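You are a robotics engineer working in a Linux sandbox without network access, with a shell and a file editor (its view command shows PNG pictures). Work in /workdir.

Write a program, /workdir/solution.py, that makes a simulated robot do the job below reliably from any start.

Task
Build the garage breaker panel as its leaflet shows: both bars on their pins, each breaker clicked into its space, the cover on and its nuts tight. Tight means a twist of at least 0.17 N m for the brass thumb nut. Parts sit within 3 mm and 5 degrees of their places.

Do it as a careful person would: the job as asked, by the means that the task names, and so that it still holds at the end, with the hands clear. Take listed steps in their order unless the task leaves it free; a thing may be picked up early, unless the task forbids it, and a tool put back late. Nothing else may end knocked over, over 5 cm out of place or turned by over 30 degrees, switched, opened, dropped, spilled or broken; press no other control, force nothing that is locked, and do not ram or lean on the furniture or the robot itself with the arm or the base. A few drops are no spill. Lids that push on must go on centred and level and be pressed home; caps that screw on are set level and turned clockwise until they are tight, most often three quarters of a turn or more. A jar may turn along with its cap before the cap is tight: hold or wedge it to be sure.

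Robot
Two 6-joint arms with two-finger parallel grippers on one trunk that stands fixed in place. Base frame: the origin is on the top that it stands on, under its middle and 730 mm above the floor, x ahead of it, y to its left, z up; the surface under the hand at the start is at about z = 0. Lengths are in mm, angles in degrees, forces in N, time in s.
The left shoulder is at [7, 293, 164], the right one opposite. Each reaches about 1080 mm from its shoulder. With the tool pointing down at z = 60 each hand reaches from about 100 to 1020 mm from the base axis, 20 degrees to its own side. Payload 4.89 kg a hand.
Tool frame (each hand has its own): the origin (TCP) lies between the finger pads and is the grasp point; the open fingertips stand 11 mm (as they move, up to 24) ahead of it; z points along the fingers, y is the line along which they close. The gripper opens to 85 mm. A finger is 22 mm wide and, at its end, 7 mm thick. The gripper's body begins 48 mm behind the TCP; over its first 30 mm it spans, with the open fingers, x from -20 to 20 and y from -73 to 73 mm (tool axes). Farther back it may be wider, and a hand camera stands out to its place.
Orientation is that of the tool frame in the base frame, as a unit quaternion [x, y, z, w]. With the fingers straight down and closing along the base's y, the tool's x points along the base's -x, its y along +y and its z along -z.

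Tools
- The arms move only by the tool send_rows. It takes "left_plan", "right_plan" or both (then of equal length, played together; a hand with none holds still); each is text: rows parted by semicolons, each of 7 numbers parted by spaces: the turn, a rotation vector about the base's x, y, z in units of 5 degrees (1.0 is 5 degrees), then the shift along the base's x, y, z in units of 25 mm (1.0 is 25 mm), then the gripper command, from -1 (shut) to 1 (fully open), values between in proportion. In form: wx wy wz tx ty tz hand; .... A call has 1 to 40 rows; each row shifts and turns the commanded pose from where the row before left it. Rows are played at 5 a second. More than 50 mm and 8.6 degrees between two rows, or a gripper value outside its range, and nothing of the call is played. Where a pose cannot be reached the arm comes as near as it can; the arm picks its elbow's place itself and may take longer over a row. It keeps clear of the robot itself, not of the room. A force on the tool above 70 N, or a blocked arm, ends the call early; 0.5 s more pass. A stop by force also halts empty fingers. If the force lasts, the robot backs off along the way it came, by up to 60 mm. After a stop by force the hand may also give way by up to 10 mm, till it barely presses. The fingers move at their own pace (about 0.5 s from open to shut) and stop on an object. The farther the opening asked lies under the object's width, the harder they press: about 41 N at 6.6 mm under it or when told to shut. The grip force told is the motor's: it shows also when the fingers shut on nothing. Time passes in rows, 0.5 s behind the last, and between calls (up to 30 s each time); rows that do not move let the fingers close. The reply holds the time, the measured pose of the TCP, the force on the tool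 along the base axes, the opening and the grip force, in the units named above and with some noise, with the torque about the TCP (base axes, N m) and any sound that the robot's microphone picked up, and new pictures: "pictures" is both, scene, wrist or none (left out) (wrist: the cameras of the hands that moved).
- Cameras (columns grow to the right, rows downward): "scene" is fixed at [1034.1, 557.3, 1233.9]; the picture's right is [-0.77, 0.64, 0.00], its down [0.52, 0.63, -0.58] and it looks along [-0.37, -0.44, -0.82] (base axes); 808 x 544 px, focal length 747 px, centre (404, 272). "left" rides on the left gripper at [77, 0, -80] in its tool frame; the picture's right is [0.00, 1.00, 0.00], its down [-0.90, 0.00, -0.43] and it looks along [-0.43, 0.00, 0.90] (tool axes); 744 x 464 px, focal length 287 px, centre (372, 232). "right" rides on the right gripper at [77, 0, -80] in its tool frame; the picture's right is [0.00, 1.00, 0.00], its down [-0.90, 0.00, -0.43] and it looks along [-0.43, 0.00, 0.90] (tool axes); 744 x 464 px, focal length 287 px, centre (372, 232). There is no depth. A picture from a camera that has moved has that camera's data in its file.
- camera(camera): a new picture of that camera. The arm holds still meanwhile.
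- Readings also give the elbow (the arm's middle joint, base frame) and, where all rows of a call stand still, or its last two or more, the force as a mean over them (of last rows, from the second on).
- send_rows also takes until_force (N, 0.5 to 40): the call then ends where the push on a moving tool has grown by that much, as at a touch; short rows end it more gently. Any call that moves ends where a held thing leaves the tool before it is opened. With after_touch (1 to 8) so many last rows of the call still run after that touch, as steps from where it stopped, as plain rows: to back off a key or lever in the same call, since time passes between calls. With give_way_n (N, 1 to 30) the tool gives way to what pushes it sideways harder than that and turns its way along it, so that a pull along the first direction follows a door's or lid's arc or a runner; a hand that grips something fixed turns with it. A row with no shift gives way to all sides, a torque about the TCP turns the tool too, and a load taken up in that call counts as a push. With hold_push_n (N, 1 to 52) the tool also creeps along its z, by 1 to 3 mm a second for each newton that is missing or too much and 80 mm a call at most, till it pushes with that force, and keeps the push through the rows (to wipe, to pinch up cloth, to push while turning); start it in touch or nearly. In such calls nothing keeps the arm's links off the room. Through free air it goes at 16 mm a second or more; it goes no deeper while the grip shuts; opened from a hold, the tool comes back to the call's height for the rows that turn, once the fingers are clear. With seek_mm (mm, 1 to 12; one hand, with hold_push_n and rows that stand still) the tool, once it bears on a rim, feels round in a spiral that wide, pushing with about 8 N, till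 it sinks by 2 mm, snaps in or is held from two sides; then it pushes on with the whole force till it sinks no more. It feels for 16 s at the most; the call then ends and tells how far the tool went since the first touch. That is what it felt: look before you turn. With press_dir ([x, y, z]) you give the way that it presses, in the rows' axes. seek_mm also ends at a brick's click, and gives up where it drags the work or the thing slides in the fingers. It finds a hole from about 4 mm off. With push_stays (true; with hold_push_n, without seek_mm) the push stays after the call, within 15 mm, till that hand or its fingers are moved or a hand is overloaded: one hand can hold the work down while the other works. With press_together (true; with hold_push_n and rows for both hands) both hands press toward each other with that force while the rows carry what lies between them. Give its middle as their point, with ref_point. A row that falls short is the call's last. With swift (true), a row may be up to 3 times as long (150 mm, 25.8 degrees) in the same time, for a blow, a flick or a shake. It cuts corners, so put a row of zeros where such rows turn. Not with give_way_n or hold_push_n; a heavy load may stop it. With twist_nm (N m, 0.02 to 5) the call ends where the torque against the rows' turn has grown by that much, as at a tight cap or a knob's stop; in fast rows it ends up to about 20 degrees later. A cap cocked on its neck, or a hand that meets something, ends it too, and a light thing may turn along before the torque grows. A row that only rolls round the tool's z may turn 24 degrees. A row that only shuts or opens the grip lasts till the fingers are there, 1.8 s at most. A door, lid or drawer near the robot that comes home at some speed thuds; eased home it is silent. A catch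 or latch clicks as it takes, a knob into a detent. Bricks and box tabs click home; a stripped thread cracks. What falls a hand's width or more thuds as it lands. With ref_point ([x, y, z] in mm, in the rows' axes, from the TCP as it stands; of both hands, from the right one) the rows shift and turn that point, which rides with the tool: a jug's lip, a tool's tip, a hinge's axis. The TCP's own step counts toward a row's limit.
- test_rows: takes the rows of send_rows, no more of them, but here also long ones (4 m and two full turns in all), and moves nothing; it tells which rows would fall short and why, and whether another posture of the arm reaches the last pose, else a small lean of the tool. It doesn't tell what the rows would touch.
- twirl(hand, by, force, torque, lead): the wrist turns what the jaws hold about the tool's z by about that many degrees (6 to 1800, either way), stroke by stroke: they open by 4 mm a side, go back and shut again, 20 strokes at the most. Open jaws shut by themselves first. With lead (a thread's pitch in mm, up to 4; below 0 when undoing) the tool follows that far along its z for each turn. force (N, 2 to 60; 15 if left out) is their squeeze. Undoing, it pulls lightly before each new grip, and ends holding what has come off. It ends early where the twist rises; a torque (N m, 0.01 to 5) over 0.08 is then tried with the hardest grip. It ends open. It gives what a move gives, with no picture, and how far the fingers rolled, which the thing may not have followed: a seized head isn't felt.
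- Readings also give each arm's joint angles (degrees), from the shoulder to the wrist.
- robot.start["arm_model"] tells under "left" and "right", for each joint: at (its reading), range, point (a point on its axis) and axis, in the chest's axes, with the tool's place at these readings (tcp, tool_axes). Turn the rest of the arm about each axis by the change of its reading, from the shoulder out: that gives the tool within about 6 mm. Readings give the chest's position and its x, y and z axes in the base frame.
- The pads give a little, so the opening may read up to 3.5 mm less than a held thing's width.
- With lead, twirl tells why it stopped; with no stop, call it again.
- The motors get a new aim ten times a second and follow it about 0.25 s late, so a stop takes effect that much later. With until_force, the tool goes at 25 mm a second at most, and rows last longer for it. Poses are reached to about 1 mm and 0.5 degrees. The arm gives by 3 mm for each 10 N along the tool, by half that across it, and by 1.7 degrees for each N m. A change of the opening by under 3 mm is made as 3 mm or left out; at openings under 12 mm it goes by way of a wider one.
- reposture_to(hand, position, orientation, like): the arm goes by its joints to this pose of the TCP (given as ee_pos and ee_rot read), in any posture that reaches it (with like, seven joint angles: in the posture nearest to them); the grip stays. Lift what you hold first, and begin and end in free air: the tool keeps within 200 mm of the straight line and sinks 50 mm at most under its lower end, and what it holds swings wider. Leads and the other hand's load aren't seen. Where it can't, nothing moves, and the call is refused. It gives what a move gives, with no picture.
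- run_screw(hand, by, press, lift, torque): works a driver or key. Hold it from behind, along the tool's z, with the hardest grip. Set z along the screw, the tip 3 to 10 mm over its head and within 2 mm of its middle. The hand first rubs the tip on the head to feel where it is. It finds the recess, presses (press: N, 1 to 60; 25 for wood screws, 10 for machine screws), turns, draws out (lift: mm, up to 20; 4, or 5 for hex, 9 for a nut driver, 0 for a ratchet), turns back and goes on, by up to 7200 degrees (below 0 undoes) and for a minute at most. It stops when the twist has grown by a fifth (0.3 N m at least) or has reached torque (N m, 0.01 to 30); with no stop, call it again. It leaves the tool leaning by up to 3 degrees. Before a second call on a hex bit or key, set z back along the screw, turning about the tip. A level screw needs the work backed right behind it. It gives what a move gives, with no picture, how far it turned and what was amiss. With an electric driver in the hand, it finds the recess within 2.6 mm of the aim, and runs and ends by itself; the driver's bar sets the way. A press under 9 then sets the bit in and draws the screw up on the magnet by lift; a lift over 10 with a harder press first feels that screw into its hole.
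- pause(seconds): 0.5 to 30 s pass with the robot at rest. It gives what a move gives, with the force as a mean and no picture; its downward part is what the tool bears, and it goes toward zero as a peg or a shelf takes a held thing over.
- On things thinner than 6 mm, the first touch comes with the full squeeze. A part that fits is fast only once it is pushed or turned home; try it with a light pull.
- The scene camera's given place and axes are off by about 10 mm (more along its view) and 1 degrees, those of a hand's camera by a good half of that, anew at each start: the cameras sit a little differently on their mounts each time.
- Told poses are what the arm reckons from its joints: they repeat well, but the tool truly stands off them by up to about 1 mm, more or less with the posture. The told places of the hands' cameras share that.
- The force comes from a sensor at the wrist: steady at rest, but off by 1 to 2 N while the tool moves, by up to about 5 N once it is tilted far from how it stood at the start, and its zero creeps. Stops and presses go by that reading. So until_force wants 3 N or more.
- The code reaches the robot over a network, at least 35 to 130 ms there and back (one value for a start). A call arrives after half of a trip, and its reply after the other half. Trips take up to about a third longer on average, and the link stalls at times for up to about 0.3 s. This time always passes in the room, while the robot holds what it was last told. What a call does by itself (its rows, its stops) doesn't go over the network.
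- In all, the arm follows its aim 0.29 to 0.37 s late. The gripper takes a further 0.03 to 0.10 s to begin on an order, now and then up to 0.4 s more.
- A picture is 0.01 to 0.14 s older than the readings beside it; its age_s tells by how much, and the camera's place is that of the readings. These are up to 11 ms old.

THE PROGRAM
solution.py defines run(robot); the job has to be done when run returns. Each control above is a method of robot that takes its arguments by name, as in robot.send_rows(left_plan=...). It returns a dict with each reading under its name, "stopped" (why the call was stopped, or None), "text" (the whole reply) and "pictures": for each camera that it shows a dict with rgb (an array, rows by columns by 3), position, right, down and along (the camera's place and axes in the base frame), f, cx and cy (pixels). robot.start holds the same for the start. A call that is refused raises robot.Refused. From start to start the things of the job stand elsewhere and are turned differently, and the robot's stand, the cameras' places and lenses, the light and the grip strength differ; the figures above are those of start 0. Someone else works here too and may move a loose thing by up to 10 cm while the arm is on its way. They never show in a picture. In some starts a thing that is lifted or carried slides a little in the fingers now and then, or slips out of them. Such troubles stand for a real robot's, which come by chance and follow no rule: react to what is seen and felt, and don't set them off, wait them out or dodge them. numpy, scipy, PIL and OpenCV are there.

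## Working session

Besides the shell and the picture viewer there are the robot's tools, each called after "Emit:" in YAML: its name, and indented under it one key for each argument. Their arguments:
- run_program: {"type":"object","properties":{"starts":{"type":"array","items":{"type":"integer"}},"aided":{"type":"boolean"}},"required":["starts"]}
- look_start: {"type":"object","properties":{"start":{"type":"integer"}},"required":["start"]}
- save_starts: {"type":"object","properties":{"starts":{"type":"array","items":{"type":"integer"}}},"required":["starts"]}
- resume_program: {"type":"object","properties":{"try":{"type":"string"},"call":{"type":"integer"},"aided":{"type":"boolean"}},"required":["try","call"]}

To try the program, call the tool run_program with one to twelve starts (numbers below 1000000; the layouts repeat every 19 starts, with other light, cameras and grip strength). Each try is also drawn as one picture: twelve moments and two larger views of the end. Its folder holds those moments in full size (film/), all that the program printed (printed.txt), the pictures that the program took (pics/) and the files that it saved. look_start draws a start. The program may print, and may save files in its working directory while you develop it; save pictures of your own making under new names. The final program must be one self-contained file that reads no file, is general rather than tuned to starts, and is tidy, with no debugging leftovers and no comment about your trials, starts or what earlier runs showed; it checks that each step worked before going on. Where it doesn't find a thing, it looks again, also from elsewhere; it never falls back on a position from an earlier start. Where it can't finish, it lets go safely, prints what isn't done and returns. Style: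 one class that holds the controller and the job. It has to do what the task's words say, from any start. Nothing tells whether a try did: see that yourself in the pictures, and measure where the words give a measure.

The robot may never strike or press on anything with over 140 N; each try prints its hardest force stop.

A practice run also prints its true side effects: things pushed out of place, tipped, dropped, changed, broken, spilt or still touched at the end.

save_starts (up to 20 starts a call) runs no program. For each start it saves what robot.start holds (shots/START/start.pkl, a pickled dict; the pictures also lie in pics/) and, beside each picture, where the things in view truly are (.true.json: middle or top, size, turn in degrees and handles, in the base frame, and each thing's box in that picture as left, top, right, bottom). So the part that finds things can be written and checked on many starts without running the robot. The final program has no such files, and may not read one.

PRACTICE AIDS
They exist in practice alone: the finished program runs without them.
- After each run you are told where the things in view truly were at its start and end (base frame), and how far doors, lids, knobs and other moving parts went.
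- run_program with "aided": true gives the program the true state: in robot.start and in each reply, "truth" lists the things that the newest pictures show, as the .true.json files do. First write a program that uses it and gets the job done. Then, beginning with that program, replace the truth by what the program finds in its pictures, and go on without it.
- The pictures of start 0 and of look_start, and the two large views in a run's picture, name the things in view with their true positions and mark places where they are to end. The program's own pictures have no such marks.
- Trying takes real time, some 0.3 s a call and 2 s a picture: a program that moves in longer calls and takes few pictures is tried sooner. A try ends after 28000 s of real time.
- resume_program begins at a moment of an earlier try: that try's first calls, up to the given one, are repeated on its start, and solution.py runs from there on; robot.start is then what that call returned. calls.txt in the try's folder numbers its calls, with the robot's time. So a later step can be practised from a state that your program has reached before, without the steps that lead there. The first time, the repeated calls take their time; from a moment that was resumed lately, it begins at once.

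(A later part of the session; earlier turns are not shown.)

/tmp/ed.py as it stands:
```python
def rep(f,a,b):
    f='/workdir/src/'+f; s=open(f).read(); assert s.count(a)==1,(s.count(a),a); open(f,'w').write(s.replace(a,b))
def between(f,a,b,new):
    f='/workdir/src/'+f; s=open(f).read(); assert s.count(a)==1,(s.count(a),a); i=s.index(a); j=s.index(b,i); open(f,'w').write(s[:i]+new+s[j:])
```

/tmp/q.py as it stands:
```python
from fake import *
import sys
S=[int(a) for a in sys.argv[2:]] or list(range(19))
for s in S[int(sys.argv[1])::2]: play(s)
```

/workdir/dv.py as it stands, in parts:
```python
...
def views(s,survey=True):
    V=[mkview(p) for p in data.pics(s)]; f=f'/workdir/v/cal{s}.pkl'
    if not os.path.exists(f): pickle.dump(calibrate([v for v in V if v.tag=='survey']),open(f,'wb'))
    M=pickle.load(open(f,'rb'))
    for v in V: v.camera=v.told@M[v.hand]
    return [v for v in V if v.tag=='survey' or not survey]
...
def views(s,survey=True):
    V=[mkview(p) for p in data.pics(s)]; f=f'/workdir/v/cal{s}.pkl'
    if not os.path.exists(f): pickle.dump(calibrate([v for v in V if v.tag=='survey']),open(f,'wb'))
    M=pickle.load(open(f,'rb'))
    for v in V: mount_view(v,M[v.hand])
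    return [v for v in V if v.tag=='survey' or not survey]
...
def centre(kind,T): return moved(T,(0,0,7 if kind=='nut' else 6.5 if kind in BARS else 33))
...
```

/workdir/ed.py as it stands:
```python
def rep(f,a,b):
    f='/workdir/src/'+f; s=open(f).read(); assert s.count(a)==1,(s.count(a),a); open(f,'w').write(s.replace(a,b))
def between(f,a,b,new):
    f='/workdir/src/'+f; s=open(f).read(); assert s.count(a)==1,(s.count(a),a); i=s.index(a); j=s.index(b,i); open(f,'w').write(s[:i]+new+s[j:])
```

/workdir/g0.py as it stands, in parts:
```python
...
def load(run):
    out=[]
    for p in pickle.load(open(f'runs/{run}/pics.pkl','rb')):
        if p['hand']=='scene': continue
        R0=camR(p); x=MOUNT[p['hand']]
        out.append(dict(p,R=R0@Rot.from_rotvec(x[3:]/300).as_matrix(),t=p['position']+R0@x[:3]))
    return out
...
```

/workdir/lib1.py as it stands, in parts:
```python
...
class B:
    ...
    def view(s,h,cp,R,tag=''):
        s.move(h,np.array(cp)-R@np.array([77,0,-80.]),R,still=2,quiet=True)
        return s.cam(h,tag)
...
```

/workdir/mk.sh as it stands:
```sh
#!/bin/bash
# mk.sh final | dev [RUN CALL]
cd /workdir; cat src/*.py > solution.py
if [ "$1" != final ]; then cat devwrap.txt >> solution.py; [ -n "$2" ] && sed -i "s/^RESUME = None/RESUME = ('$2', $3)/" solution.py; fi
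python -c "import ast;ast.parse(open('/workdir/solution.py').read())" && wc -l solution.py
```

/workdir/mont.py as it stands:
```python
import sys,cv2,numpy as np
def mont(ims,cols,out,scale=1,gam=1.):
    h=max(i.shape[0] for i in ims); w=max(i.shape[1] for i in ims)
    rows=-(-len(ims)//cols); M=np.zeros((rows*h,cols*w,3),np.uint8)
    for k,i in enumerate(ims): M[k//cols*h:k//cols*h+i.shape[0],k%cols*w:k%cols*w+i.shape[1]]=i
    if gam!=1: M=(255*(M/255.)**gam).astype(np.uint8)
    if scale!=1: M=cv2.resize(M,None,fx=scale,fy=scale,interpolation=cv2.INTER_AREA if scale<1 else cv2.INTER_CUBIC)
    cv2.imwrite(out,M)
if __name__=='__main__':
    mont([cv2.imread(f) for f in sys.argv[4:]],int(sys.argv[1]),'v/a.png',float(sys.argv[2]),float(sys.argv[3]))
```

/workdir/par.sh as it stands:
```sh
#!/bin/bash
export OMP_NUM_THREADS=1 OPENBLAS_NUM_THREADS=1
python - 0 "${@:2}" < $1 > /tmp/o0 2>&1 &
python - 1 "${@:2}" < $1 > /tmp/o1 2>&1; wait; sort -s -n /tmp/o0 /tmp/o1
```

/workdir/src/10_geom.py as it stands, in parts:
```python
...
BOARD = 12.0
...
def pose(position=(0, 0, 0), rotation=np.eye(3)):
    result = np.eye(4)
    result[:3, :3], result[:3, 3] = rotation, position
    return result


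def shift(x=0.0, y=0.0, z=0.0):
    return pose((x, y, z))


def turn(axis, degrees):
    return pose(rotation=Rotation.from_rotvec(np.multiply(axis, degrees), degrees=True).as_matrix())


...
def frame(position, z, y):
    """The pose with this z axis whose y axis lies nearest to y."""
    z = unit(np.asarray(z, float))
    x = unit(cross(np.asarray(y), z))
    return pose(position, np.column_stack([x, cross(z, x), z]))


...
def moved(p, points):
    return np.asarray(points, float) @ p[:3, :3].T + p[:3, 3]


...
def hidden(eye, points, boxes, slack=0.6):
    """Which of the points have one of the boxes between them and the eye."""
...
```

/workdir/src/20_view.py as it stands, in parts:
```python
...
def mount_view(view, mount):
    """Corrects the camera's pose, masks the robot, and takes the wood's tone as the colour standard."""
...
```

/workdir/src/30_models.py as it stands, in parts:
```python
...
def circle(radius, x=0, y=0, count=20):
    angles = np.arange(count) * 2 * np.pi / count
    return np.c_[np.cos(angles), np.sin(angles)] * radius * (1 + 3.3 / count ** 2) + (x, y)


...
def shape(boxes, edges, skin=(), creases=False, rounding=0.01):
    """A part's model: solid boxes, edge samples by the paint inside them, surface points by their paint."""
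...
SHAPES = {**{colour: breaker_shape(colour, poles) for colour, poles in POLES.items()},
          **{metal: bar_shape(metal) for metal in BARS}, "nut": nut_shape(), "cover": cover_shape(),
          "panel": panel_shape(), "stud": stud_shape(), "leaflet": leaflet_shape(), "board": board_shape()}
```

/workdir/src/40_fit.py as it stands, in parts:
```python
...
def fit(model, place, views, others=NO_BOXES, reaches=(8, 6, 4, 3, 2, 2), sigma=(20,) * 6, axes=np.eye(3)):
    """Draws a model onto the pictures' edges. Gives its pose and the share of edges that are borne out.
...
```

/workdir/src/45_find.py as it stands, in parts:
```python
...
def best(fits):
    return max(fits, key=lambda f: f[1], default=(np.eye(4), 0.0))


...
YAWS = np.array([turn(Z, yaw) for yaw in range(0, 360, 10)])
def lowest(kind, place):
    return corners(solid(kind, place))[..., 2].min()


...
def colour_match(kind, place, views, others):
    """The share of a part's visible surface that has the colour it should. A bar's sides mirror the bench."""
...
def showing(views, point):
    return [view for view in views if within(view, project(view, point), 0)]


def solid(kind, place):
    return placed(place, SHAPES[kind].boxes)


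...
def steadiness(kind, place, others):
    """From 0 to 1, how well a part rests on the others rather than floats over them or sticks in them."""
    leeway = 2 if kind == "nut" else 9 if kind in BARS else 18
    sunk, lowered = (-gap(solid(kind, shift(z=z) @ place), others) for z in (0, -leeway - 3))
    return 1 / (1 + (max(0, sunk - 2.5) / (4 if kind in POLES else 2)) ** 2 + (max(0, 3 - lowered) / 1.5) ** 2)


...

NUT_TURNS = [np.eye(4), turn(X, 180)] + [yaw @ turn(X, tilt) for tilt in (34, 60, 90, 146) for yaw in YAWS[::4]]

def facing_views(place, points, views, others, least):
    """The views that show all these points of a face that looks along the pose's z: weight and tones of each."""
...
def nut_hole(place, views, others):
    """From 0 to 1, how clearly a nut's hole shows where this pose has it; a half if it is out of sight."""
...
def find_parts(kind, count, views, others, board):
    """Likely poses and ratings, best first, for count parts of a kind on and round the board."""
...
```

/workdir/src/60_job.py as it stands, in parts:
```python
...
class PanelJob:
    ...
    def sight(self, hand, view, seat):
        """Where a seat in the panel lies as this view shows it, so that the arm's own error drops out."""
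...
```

View /workdir/v/a.png

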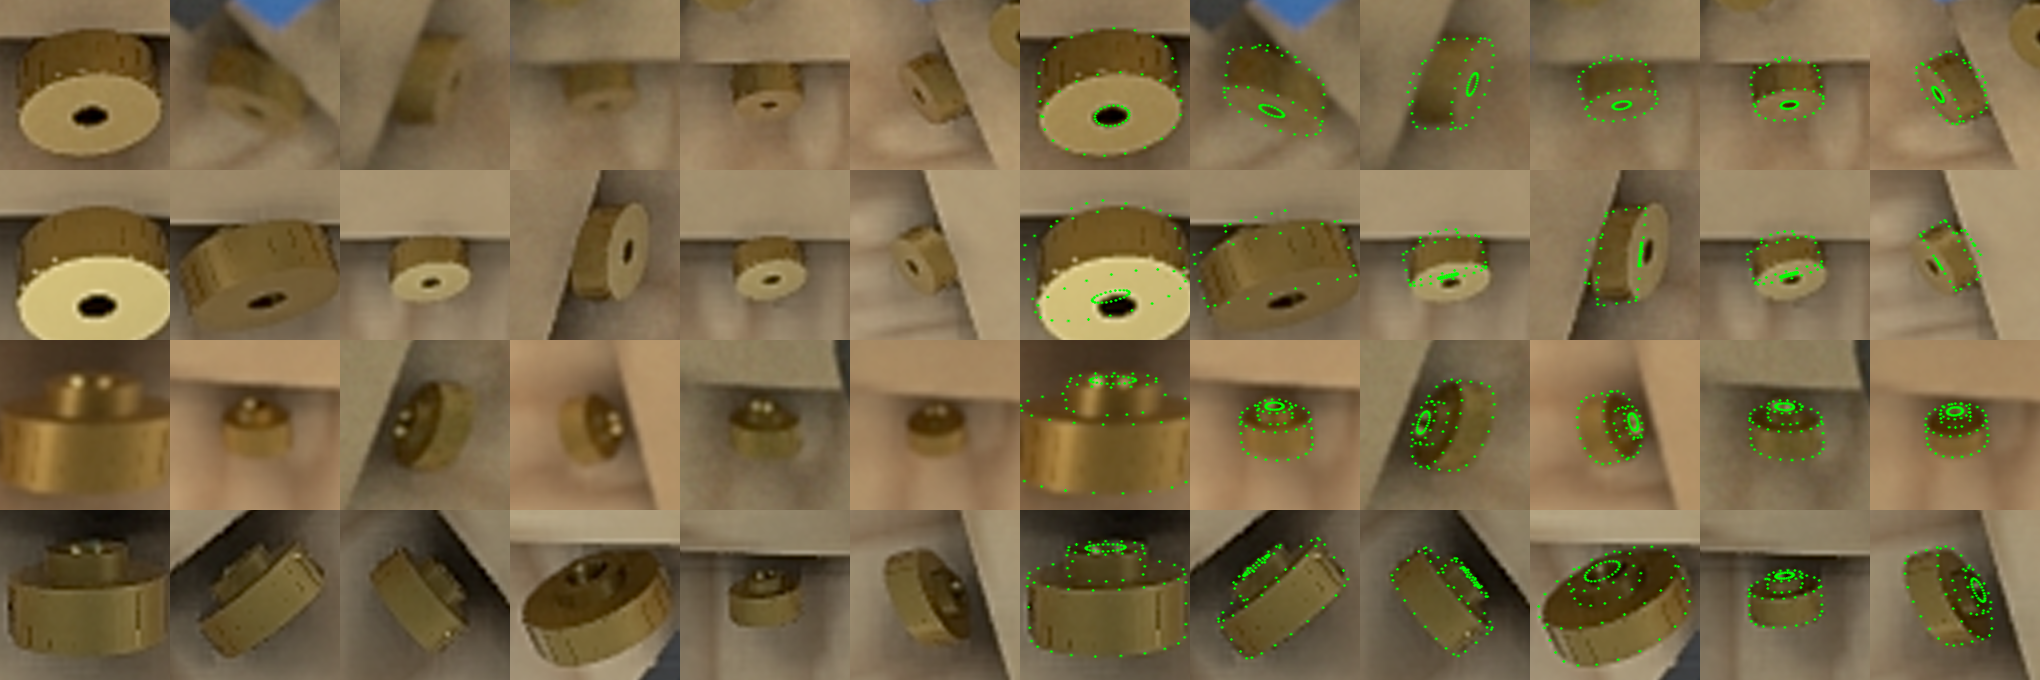

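```bash
cd /workdir && python - <<'EOF'
from ed import *
between('30_models.py','    skin = [(x * r','    return shape(solids','''    skin = [(x * 12, y * 12, z, x, y, 0) for x, y in circle(1, count=16) for z in (7, 11)]
    skin += [(x, y, z, *normal) for x, y in circle(8.5, count=5) for z, normal in ((14, Z), (4, -Z))]
''')
between('45_find.py','def nut_hole','def bar_marks','''def nut_hole(place, views, others):
    """From 0 to 1, how clearly a nut's hole shows where this pose has it; a half if it is out of sight."""
    spots, weights, values = np.c_[np.r_[[(0, 0)], circle(5.3, count=8)], np.zeros(9)], [0.05], [0.5]
    for face, least in ((place @ shift(z=14), 0.35), (place @ turn(X, 180), 0.75)):
        for weight, tone in facing_views(face, moved(face, spots), views, others, least):
            weights.append(weight)
            values.append(np.clip((np.median(tone[1:, 2]) - tone[0, 2]) / 0.5, 0, 1))
    return np.average(values, weights=weights)


def nut_at(seed, views, others):
    """The flat faces may mirror the light, so the colour has no say in the choice of the pose."""
    def fitted(guess, chosen_views, reaches, firmness):
        place, quality = fit(SHAPES["nut"], guess, chosen_views, others, reaches, (20, 20, 20, 0.2, 0.2, 20))
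        return place, quality * (0.3 + 0.9 * nut_hole(place, views, others)) * steadiness("nut", place, others) ** firmness

    def remoteness(view):
        return np.linalg.norm(view.camera[:3, 3] - seed) + 1e3 * hidden(view.camera[:3, 3], seed[None], view.robot)[0]

    nearest = sorted(views, key=remoteness)[:5]
    rough = [fitted(pose(seed) @ rest @ shift(z=-9), nearest, (8, 6, 4, 3), 0.3) for rest in NUT_TURNS]
    place, rating = best(fitted(guess, views, (4, 3, 3, 2, 2, 2), 1)
                         for guess, _ in rough[:2] + sorted(rough[2:], key=lambda f: -f[1])[:8])
    return place, rating * colour_match("nut", place, views, others)


''')
EOF
cat > /tmp/p.py <<'EOF'
from dv import *
import sys
S=[int(a) for a in sys.argv[2:]] or list(range(19))
for s in S[int(sys.argv[1])::2]:
    J=pickle.load(open(f'v/job{s}.pkl','rb')); VA=views(s,False); t0=time.time()
    for v in VA: mount_view(v,J['mounts'][v.hand])
    V=[v for k,v in enumerate(v for v in VA if v.tag=='survey') if k not in (3,9)]
    O=np.concatenate([J['ground'],solid('leaflet',J['leaflet']),solid('panel',J['panel'])]+[solid(p.kind,p.place) for p in J['loose'] if p.kind!='nut'])
    F=find_parts('nut',4,V,O,J['board']); tilt=lambda T:np.degrees(np.arccos(T[2,2]))
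    out=' '.join('%.2f(%.0f)'%(q,tilt(T)) for T,q in F[:6])
    for T,q in F[:5]:
        if .02<q<.3:
            c=centre('nut',T); W=sorted([v for v in showing(VA,c) if not hidden(v.camera[:3,3],c[None],v.robot)[0]],key=lambda v:np.linalg.norm(v.camera[:3,3]-c))[:3]
            G=[(T2,q2) for T2,q2 in find_parts('nut',1,W,O,J['board']) if np.linalg.norm(centre('nut',T2)-c)<25]
            out+=' | %.2f->'%q+('%.2f(%.0f)'%(G[0][1],tilt(G[0][0])) if G else 'none')
    print(s,round(time.time()-t0),out,flush=True)
EOF
time ./par.sh /tmp/p.py
```

```text
0 8 0.46(0) 0.46(0) 0.45(0) 0.42(0) 0.02(90) 0.01(146) | 0.02->0.03(90)
1 11 0.43(0) 0.42(0) 0.42(0) 0.30(34) 0.06(90) 0.02(60) | 0.06->none
2 13 0.46(0) 0.43(0) 0.42(0) 0.05(34) 0.03(90) 0.01(146) | 0.05->0.38(34) | 0.03->none
3 9 0.51(0) 0.51(0) 0.49(0) 0.45(0) 0.07(146) 0.00(90) | 0.07->0.06(90)
4 10 0.48(0) 0.48(0) 0.45(0) 0.42(0) 0.06(90) 0.02(180) | 0.06->0.03(90)
5 10 0.48(0) 0.44(0) 0.43(0) 0.10(90) 0.01(34) 0.01(60) | 0.10->0.24(34)
6 11 0.64(0) 0.56(0) 0.54(0) 0.30(180) 0.02(0) 0.01(60) | 0.30->0.24(0) | 0.02->0.03(90)
7 9 0.52(0) 0.46(0) 0.24(34) 0.23(90) 0.00(90) 0.00(0) | 0.24->0.45(34) | 0.23->0.24(90)
8 7 0.50(0) 0.50(0) 0.43(0) 0.34(34) 0.01(90) 0.01(60)
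9 11 0.43(0) 0.42(0) 0.41(0) 0.37(0) 0.04(90) 0.02(34) | 0.04->none
10 8 0.51(0) 0.49(0) 0.47(0) 0.36(0) 0.06(60) 0.04(90) | 0.06->0.05(90)
11 12 0.55(0) 0.50(0) 0.47(0) 0.25(90) 0.09(60) 0.02(180) | 0.25->0.27(90) | 0.09->none
12 11 0.50(0) 0.49(0) 0.49(0) 0.13(90) 0.08(146) 0.05(34) | 0.13->0.18(60) | 0.08->none
13 10 0.51(0) 0.50(0) 0.49(0) 0.38(0) 0.16(0) 0.08(60) | 0.16->none
14 10 0.55(0) 0.51(0) 0.50(0) 0.49(0) 0.10(60) 0.02(34) | 0.10->0.07(60)
15 9 0.46(0) 0.45(0) 0.42(0) 0.19(90) 0.02(90) 0.00(90) | 0.19->0.23(90)
16 8 0.46(0) 0.45(0) 0.44(0) 0.43(0) 0.03(60) 0.00(60) | 0.03->0.06(90)
17 8 0.54(0) 0.53(0) 0.49(0) 0.45(0) 0.08(146) 0.02(60) | 0.08->none
18 10 0.43(0) 0.40(0) 0.36(180) 0.25(90) 0.04(90) 0.03(34) | 0.25->0.24(90) | 0.04->0.05(146)
real	1m37.398s
user	3m5.799s
sys	0m0.656s
```

```bash
cd /workdir && cat > /tmp/t.py <<'EOF'
from dv import *
import dv
for s,c,ax in ((12,(714,124,9),(.55,.05,.83)),(5,(811.8,89.6,8.5),(.55,.07,.83)),(2,(767,204.5,8),(.55,.05,.83))):
    J=pickle.load(open(f'v/job{s}.pkl','rb')); VA=views(s,False); c=np.array(c,float)
    for v in VA: mount_view(v,J['mounts'][v.hand])
    V=[v for k,v in enumerate(v for v in VA if v.tag=='survey') if k not in (3,9)]
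    O=np.concatenate([J['ground'],solid('leaflet',J['leaflet']),solid('panel',J['panel'])]+[solid(p.kind,p.place) for p in J['loose'] if p.kind!='nut'])
    W=sorted([v for v in showing(VA,c) if not hidden(v.camera[:3,3],c[None],v.robot)[0]],key=lambda v:np.linalg.norm(v.camera[:3,3]-c))[:3]
    na=dv.__dict__.setdefault('na0',dv.nut_at)
    def spy(seed,*a):
        r=na(seed,*a)
        if np.linalg.norm(seed-c)<25: print('     seed',seed-c,'->',centre('nut',r[0])-c,r[0][:3,2],round(r[1],2))
        return r
    dv.nut_at=spy
    for U in (showing(V,c),W):
        T,q=fit(SHAPES['nut'],frame(c,ax,Y)@shift(z=-7),U,O,(3,3,2,2),(20,20,20,.2,.2,20)); print(s,len(U),round(q,2),centre('nut',T)-c,'hole',round(nut_hole(T,U,O),2),'col',round(colour_match('nut',T,U,O),2),'steady',round(steadiness('nut',T,O),2))
        find_parts('nut',4,U,O,J['board'])
EOF
python - < /tmp/t.py
```

```text
12 11 0.31 [ 1.82  0.58 -0.7 ] hole 0.93 col 0.78 steady 1.0
     seed [ 2.  4. -3.] -> [-3.07  2.34  1.02] [ 1.   -0.09 -0.  ] 0.13
12 3 0.35 [1.05 0.97 0.42] hole 0.92 col 0.8 steady 1.0
     seed [-2.  0. -3.] -> [-2.4  -0.48  1.87] [0.84 0.22 0.5 ] 0.18
5 12 0.29 [-0.23  0.75 -0.3 ] hole 0.61 col 0.86 steady 1.0
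     seed [ 0.2  2.4 -2.5] -> [-4.24 -0.91 -0.11] [0.94 0.33 0.  ] 0.1
5 3 0.28 [ 0.04  0.1  -0.4 ] hole 0.86 col 0.79 steady 1.0
     seed [ 0.2 -1.6 -2.5] -> [ 0.07  0.02 -0.53] [0.56 0.07 0.83] 0.24
2 10 0.29 [ 1.65 -0.75 -1.84] hole 0.51 col 0.75 steady 0.99
     seed [ 1.  -0.5 -2. ] -> [-1.67  2.58 -1.62] [ 0.44 -0.34  0.83] 0.05
2 3 0.35 [ 0.37 -0.37  0.75] hole 0.92 col 0.93 steady 1.0
     seed [ 1.  -0.5 -2. ] -> [ 0.36 -0.33  0.69] [0.55 0.08 0.83] 0.38
```

```bash
cd /workdir && python - <<'EOF'
from ed import *
rep('45_find.py','''    nearest = sorted(views, key=remoteness)[:5]
    rough = [fitted(pose(seed) @ rest @ shift(z=-9), nearest, (8, 6, 4, 3), 0.3) for rest in NUT_TURNS]
''','''    def grounded(guess):
        rise = min((level - lowest("nut", guess) for level in (0, BOARD)), key=abs)
        return shift(z=rise) @ guess if abs(rise) < 8 else guess

    nearest = sorted(views, key=remoteness)[:5]
    rough = [fitted(grounded(pose(seed) @ rest @ shift(z=-9)), nearest, (7, 5, 4, 3), 0.3) for rest in NUT_TURNS]
''')
rep('45_find.py','''[yaw @ turn(X, tilt) for tilt in (34, 60, 90, 146) for yaw in YAWS[::4]]''','''[yaw @ turn(X, tilt) for tilt, step in ((34, 2), (60, 4), (90, 3), (146, 4))
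                                         for yaw in YAWS[::step]]''')
EOF
python - < /tmp/t.py;  ./par.sh /tmp/p.py
```

```text
12 11 0.31 [ 1.82  0.58 -0.7 ] hole 0.93 col 0.78 steady 1.0
     seed [ 2.  4. -3.] -> [ 1.75  0.58 -0.63] [0.55 0.1  0.83] 0.29
12 3 0.35 [1.05 0.97 0.42] hole 0.92 col 0.8 steady 1.0
     seed [-2.  0. -3.] -> [-3.67 -0.27  1.96] [ 0.98  0.2  -0.  ] 0.12
5 12 0.29 [-0.23  0.75 -0.3 ] hole 0.61 col 0.86 steady 1.0
     seed [ 0.2  2.4 -2.5] -> [-0.19  0.81 -0.41] [0.56 0.05 0.83] 0.22
5 3 0.28 [ 0.04  0.1  -0.4 ] hole 0.86 col 0.79 steady 1.0
     seed [ 0.2 -1.6 -2.5] -> [ 0.06  0.01 -0.52] [0.56 0.07 0.83] 0.24
2 10 0.29 [ 1.65 -0.75 -1.84] hole 0.51 col 0.75 steady 0.99
     seed [ 1.  -0.5 -2. ] -> [ 3.81 -1.14  2.07] [-0.56 -0.05 -0.83] 0.15
2 3 0.35 [ 0.37 -0.37  0.75] hole 0.92 col 0.93 steady 1.0
     seed [ 1.  -0.5 -2. ] -> [ 0.35 -0.35  0.76] [0.56 0.07 0.83] 0.38
0 10 0.46(0) 0.46(0) 0.46(0) 0.42(0) 0.02(90) 0.02(90) | 0.02->none
1 13 0.43(0) 0.42(0) 0.42(0) 0.30(34) 0.07(146) 0.04(146) | 0.07->none
2 16 0.47(0) 0.43(0) 0.42(0) 0.15(146) 0.03(90) 0.03(90) | 0.15->0.38(34) | 0.03->0.04(90)
3 12 0.52(0) 0.51(0) 0.49(0) 0.46(0) 0.07(146) 0.00(90) | 0.07->0.06(90)
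4 13 0.49(0) 0.47(0) 0.45(0) 0.42(0) 0.06(90) 0.02(34) | 0.06->0.02(90)
5 13 0.49(0) 0.44(0) 0.42(0) 0.22(34) 0.02(60) 0.02(34) | 0.22->0.24(34)
6 12 0.64(0) 0.56(0) 0.54(0) 0.30(180) 0.03(34) 0.02(0) | 0.30->0.25(34) | 0.03->0.03(60)
7 11 0.52(0) 0.47(0) 0.25(34) 0.23(90) 0.00(90) 0.00(0) | 0.25->0.45(34) | 0.23->0.24(90)
8 9 0.50(0) 0.50(0) 0.43(0) 0.34(34) 0.01(90) 0.00(90)
9 14 0.43(0) 0.42(0) 0.41(0) 0.37(0) 0.04(90) 0.02(146) | 0.04->none
10 10 0.51(0) 0.49(0) 0.48(0) 0.37(0) 0.05(146) 0.04(90) | 0.05->0.04(90)
11 15 0.55(0) 0.50(0) 0.47(0) 0.25(90) 0.05(34) 0.03(90) | 0.25->0.27(90) | 0.05->0.00(0)
12 15 0.51(0) 0.51(0) 0.50(0) 0.29(34) 0.09(34) 0.04(34) | 0.29->0.12(90) | 0.09->none
13 13 0.51(0) 0.50(0) 0.49(0) 0.38(0) 0.16(0) 0.08(60) | 0.16->none
14 12 0.55(0) 0.51(0) 0.50(0) 0.49(0) 0.10(60) 0.02(34) | 0.10->none
15 12 0.48(0) 0.45(0) 0.43(0) 0.19(90) 0.02(60) 0.01(90) | 0.19->0.23(90)
16 10 0.46(0) 0.45(0) 0.44(0) 0.43(0) 0.05(90) 0.01(0) | 0.05->0.06(90)
17 10 0.54(0) 0.53(0) 0.49(0) 0.45(0) 0.09(34) 0.03(90) | 0.09->none
18 12 0.43(0) 0.39(0) 0.36(180) 0.25(90) 0.06(60) 0.04(90) | 0.25->0.23(90) | 0.06->none
```

```bash
cd /workdir && python - <<'EOF'
from ed import *
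rep('45_find.py','''    rough = [fitted(grounded(pose(seed) @ rest @ shift(z=-9)), nearest, (7, 5, 4, 3), 0.3) for rest in NUT_TURNS]
''','''    reaches = (13, 10, 7, 5, 4, 3) if remoteness(nearest[0]) < 300 else (7, 5, 4, 3)
    rough = [fitted(grounded(pose(seed) @ rest @ shift(z=-9)), nearest, reaches, 0.3) for rest in NUT_TURNS]
''')
EOF
python - < /tmp/t.py;  ./par.sh /tmp/p.py 6 7 11 12 15 18 1 8; grep "PLAN.*nut\|find nut\|gauge nut" runs/013_start6/log.txt runs/013_start1/log.txt| cut -c1-210
```

```text
12 11 0.31 [ 1.82  0.58 -0.7 ] hole 0.93 col 0.78 steady 1.0
     seed [ 2.  4. -3.] -> [ 1.75  0.58 -0.63] [0.55 0.1  0.83] 0.29
12 3 0.35 [1.05 0.97 0.42] hole 0.92 col 0.8 steady 1.0
     seed [-2.  0. -3.] -> [1.05 1.06 0.34] [0.56 0.07 0.83] 0.33
5 12 0.29 [-0.23  0.75 -0.3 ] hole 0.61 col 0.86 steady 1.0
     seed [ 0.2  2.4 -2.5] -> [-0.19  0.81 -0.41] [0.56 0.05 0.83] 0.22
5 3 0.28 [ 0.04  0.1  -0.4 ] hole 0.86 col 0.79 steady 1.0
     seed [ 0.2 -1.6 -2.5] -> [ 0.07  0.02 -0.53] [0.56 0.07 0.83] 0.24
2 10 0.29 [ 1.65 -0.75 -1.84] hole 0.51 col 0.75 steady 0.99
     seed [ 1.  -0.5 -2. ] -> [ 3.81 -1.14  2.07] [-0.56 -0.05 -0.83] 0.15
2 3 0.35 [ 0.37 -0.37  0.75] hole 0.92 col 0.93 steady 1.0
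     seed [ 1.  -0.5 -2. ] -> [ 0.36 -0.34  0.69] [0.55 0.08 0.83] 0.38
1 12 0.43(0) 0.42(0) 0.42(0) 0.30(34) 0.07(146) 0.04(146) | 0.07->none
6 14 0.64(0) 0.56(0) 0.54(0) 0.30(180) 0.03(34) 0.02(0) | 0.30->0.51(180) | 0.03->0.03(60)
7 14 0.52(0) 0.47(0) 0.25(34) 0.23(90) 0.00(146) 0.00(0) | 0.25->0.45(34) | 0.23->0.24(90)
8 8 0.50(0) 0.50(0) 0.43(0) 0.34(34) 0.01(90) 0.00(90)
11 14 0.55(0) 0.50(0) 0.47(0) 0.25(90) 0.05(34) 0.03(90) | 0.25->0.27(90) | 0.05->0.00(0)
12 15 0.51(0) 0.51(0) 0.50(0) 0.29(34) 0.09(34) 0.04(34) | 0.29->0.33(34) | 0.09->none
15 12 0.48(0) 0.45(0) 0.43(0) 0.19(90) 0.02(60) 0.01(90) | 0.19->0.23(90)
18 12 0.43(0) 0.39(0) 0.36(180) 0.25(90) 0.06(60) 0.04(90) | 0.25->0.24(90) | 0.06->none
runs/013_start6/log.txt:     find nut 4 [([187.0, -233.0, 6.0], 0, 0.64), ([314.0, -24.0, 18.0], 0, 0.58), ([262.0, 73.0, 18.0], 0, 0.54), ([170.0, -94.0, 6.0], 2, 0.43), ([541.0, 387.0, 38.0], 2, 0.01)]
runs/013_start6/log.txt:PLAN call 318 step 13 nut nut left  cost 1.0 part [262.8  73.5  11.9  -0.    0.    1.8] w 24.5 tilt 0
runs/013_start6/log.txt:     gauge nut moved(tool axes) [ 0.3 -0.   0.7 -0.   0.2  0. ] truth-est [-194.5 -126.4  -94.2]
runs/013_start6/log.txt:PLAN call 338 step 14 nut nut right  cost 0.9 part [313.6 -23.8  11.9  -0.   -0.   -5. ] w 24.5 tilt 0
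runs/013_start6/log.txt:     gauge nut moved(tool axes) [ 0.4  0.  -0.8  0.  -0.2  0. ] truth-est [ 0.9 -0.3 -0.1]
runs/013_start6/log.txt:PLAN call 366 step 15 nut nut right ASIDE [ 520.7 -240.6   12.     0.     0.     0. ] cost 2.5 part [ 187.2 -233.2    0.     0.     0.     2.9] w 24.5 tilt 15
runs/013_start6/log.txt:     gauge nut moved(tool axes) [ 0.4 -0.1 -0.1 -0.  -0.4 -0. ] truth-est [-19.   77.7 -31. ]
runs/013_start6/log.txt:     find nut 1 [([521.0, -240.0, 19.0], 0, 0.5), ([500.0, -169.0, 94.0], 1, 0.04)]
runs/013_start6/log.txt:PLAN call 384 step 15 nut nut right  cost 1.1 part [ 520.7 -239.7   11.9    0.    -0.    -4.7] w 24.5 tilt 0
runs/013_start6/log.txt:     gauge nut moved(tool axes) [ 1.1 -0.  -1.   0.   0.4  0. ] truth-est [ 129.3 -268.1  -41.6]
runs/013_start6/log.txt:PLAN call 403 step 16 nut nut right ASIDE [374.4 213.4  24.   90.7  52.4  90.7] cost 12.0 part [ 169.4  -94.8   14.  -179.2  -16.5   -0. ] w 24.5 tilt 60
runs/013_start6/log.txt:     gauge nut moved(tool axes) [-0.  -0.2  0.8  0.   1.9  0. ] truth-est [-0.7  0.3  0.1]
runs/013_start6/log.txt:     find nut 1 [([382.0, 212.0, 23.0], 1, 0.26), ([367.0, 114.0, 89.0], 1, 0.05)]
runs/013_start6/log.txt:PLAN call 422 step 16 nut nut left ASIDE [385.9 303.4  12.5   0.    0.  150. ] cost 5.5 part [374.5 212.2  23.1  69.7  68.7  68.7] w 24.5 tilt 45
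runs/013_start6/log.txt:     gauge nut moved(tool axes) [-1.6 -0.1  2.1 -0.   2.6  0. ] truth-est [-1.4 -3.1  1.1]
runs/013_start6/log.txt:     find nut 1 [([384.0, 300.0, 18.0], 0, 0.47), ([371.0, 120.0, 78.0], 2, 0.01)]
runs/013_start6/log.txt:PLAN call 440 step 16 nut nut left  cost 0.9 part [384.1 299.9  11.9  -0.   -0.   -3. ] w 24.5 tilt 0
runs/013_start6/log.txt:     gauge nut moved(tool axes) [0.1 0.1 0.6 0.  0.  0. ] truth-est [ 0.3 -0.4  0.6]
runs/013_start1/log.txt:     find nut 4 [([659.0, 94.0, 18.0], 0, 0.47), ([501.0, 149.0, 18.0], 0, 0.46), ([769.0, 4.0, 6.0], 0, 0.42), ([769.0, -142.0, 7.0], 0.5, 0.18), ([284.0, -102.0, 99.0], 0.5, 0.08)]
runs/013_start1/log.txt:     find nut 1 [([770.0, -141.0, 9.0], 0.5, 0.47), ([768.0, -5.0, 17.0], 0.5, 0.04)]
runs/013_start1/log.txt:PLAN call 356 step 13 nut nut left  cost 1.3 part [501.6 149.6  11.6  -0.    0.    3.1] w 24.5 tilt 0
runs/013_start1/log.txt:     gauge nut moved(tool axes) [ 0.5 -0.2 -0.1 -0.  -0.  -0. ] truth-est [ 310.3   26.  -105. ]
runs/013_start1/log.txt:PLAN call 375 step 14 nut nut left  cost 1.0 part [659.8  94.   11.7  -0.    0.    3.8] w 24.5 tilt 0
runs/013_start1/log.txt:     gauge nut moved(tool axes) [ 0.1 -0.2  0.3 -0.   0.   0. ] truth-est [ 315.2  -93.2 -105.9]
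runs/013_start1/log.txt:PLAN call 394 step 15 nut nut left  cost 3.0 part [768.1   4.1   0.    0.    0.    8.7] w 24.5 tilt 0
runs/013_start1/log.txt:     gauge nut moved(tool axes) [-0.1 -0.4  0.7 -0.   0.  -0. ] truth-est [1.2 0.5 0.4]
runs/013_start1/log.txt:PLAN call 413 step 16 nut nut right ASIDE [ 650.8 -269.2   12.7    0.     0.     0. ] cost 2.5 part [ 766.  -141.3    2.9   28.    24.    78.8] w 24.5 tilt 4
runs/013_start1/log.txt:     find nut 1 [([650.0, -270.0, 18.0], 0, 0.39), ([599.0, -175.0, 90.0], 1, 0.04)]
runs/013_start1/log.txt:PLAN call 432 step 16 nut nut right  cost 1.1 part [ 650.1 -270.3   11.8   -0.    -0.    -2.1] w 24.5 tilt 0
runs/013_start1/log.txt:     gauge nut moved(tool axes) [-0.9 -0.2  1.3 -0.  -0.1 -0. ] truth-est [0.1 0.1 1.1]
```

```bash
cd /workdir && cp detect_test.txt /tmp/p.py && ./par.sh /tmp/p.py 12 18 5 2 | cut -c1-40,150- ; cp plan_test.txt /tmp/q.py; time ./par.sh /tmp/q.py 2 4 7 12 14 18 | cut -c1-700
```

```text
2 46 17 maxerr 1.6 cov 0.65 |0.65; whi 0; INSPECT; nut 0.38 |0.09 [0, 0, 0, 0, 0, 0.5]
5 44 17 maxerr 1.6 cov 0.65 |0.65; whi 0; INSPECT; nut 0.24 |0.06 [0, 0, 0, 0, 0, 0.5]
12 38 17 maxerr 1.9 cov 0.67 |0.67; whi 0, 0, 0.5]
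18 38 17 maxerr 1.8 cov 0.60 |0.60; whi 0, 0, 0, 2, 1]
2 OK 41s rows 2623 calls 297 pics 82 sil:r t0 c4 0s; cop:r t0 c1 0s; whi:rH t0 c1 3s; blu:rH t0 c1 3s; red:r t0 c1 0s; blu:rH t0 c2 1s; yel:rH t15 c1 3s; gre:rH t1 c2 3s; red:rH t0 c1 3s; blu:rH t0 c2 0s; red:rH t0 c1 0s; blu:rH t0 c2 0s; cov:l t0 c1 0s; nut:r t0 c1 1s; nut:r t0 c2 1s; nut:rA t15 c3 6s; nut:r t0 c1 0s; nut NONE 1s; nut:lA t4 c2 0s; SLIDE -36; nut:lA t4 c2 0s; nut:l t0 c1 0s {('hand', 'make_room>slide_leaflet'): -18.2}
4 OK 37s rows 2288 calls 263 pics 71 sil:r t0 c1 0s; cop:r t0 c1 0s; white NONE 8s; white NONE 5s; whi:rH t0 c1 0s; SLIDE 36; whi:rH t0 c1 0s; blu:r t0 c1 0s; red:rH t2 c1 3s; blu:rH t0 c1 3s; yel:rH t2 c3 3s; gre:r t0 c1 0s; red:rH t0 c1 0s; blu:rH t0 c1 0s; red:rH t0 c2 0s; blu:rH t0 c1 0s; cov:l t0 c1 0s; nut:r t0 c1 1s; nut:l t0 c1 1s; nut:l t0 c2 0s; nut:l t0 c1 0s {('hand', 'make_room>slide_leaflet'): -19.3}
7 OK 18s rows 2497 calls 294 pics 79 sil:r t0 c1 0s; cop:r t0 c1 0s; whi:r t0 c1 0s; blu:rH t0 c1 1s; red:r t0 c1 0s; blu:rH t0 c1 1s; yel:rH t1 c1 0s; gre:rH t0 c1 0s; red:rH t0 c1 0s; blu:lH t0 c2 0s; red:rH t13 c2 0s; blu:rA t6 c8 1s; blu:rH t0 c1 0s; cov:l t0 c1 0s; nut:l t0 c1 0s; nut:l t0 c1 0s; nut:rA t4 c2 1s; nut:r t0 c1 0s; nut:lA t15 c9 0s; nut:lA t30 c5 0s; nut:l t0 c1 0s {}
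12 OK 57s rows 2697 calls 305 pics 80 sil:r t0 c1 0s; cop:r t0 c1 0s; whi:rH t0 c1 0s; blu:r t0 c1 0s; red:rH t0 c1 0s; blu:rH t0 c2 0s; yel:rH t0 c1 0s; gre:rH t13 c4 4s; red:rH t0 c1 0s; blu:rH t4 c2 0s; red:rH t13 c3 0s; blu:rA t16 c9 1s; blu:rH t0 c1 0s; cov:l t0 c1 0s; nut:r t0 c1 1s; nut:lA t15 c3 12s; nut:l t0 c1 0s; nut:lA t14 c4 11s; nut:l t0 c2 0s; nut:lA t60 c6 10s; nut:l t0 c1 0s {}
14 OK 31s rows 2727 calls 314 pics 87 sil:r t0 c1 0s; cop:rA t0 c3 1s; cop:r t0 c2 0s; whi:rH t0 c3 0s; blu:rH t0 c1 1s; red:rH t0 c1 1s; blu:rH t0 c1 1s; yel:rA t18 c9 2s; yel:rH t0 c1 0s; gre:r t0 c1 0s; red:rA t19 c9 2s; red:rH t0 c1 0s; blu:rH t0 c1 1s; red NONE 3s; red NONE 2s; red:rH t6 c2 0s; SLIDE 36; red:rH t6 c2 0s; blu:rH t15 c2 0s; cov:l t0 c1 0s; nut:r t0 c1 1s; nut:l t0 c1 1s; nut:r t0 c1 0s; nut:l t0 c1 0s {('hand', 'make_room>slide_leaflet>travel'): -0.2, ('hand', 'make_room>slide_leaflet'): -15.9}
18 OK 21s rows 2785 calls 316 pics 84 sil:r t0 c1 0s; cop:r t0 c2 0s; whi:rH t0 c1 0s; blu:r t0 c1 0s; red:r t0 c1 0s; blu:lH t0 c1 0s; yel:rH t0 c2 0s; gre:rH t0 c1 0s; red:rH t0 c1 0s; blu:rH t0 c1 0s; red:rA t13 c8 1s; red:rH t0 c1 0s; blu:rH t30 c6 0s; cov:l t0 c1 0s; nut:r t0 c1 0s; nut:l t0 c1 0s; nut:rA t15 c6 1s; nut:rA t30 c6 0s; nut:l t0 c1 0s; nut:rA t60 c13 0s; nut:lA t30 c6 0s; nut:r t0 c1 0s {}
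real	1m56.148s
user	3m23.209s
sys	0m0.327s
```

```bash
cd /workdir && ./mk.sh dev
cat > memlog.sh <<'EOF'
#!/bin/bash
while true; do echo $(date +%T) $(free -m | awk '/Mem/{print $3,$7}') $(pgrep -c python); sleep 10; done > /tmp/mem.log
EOF
chmod +x memlog.sh; (setsid nohup ./memlog.sh >/dev/null 2>&1 &)
```

```text
1977 solution.py
```

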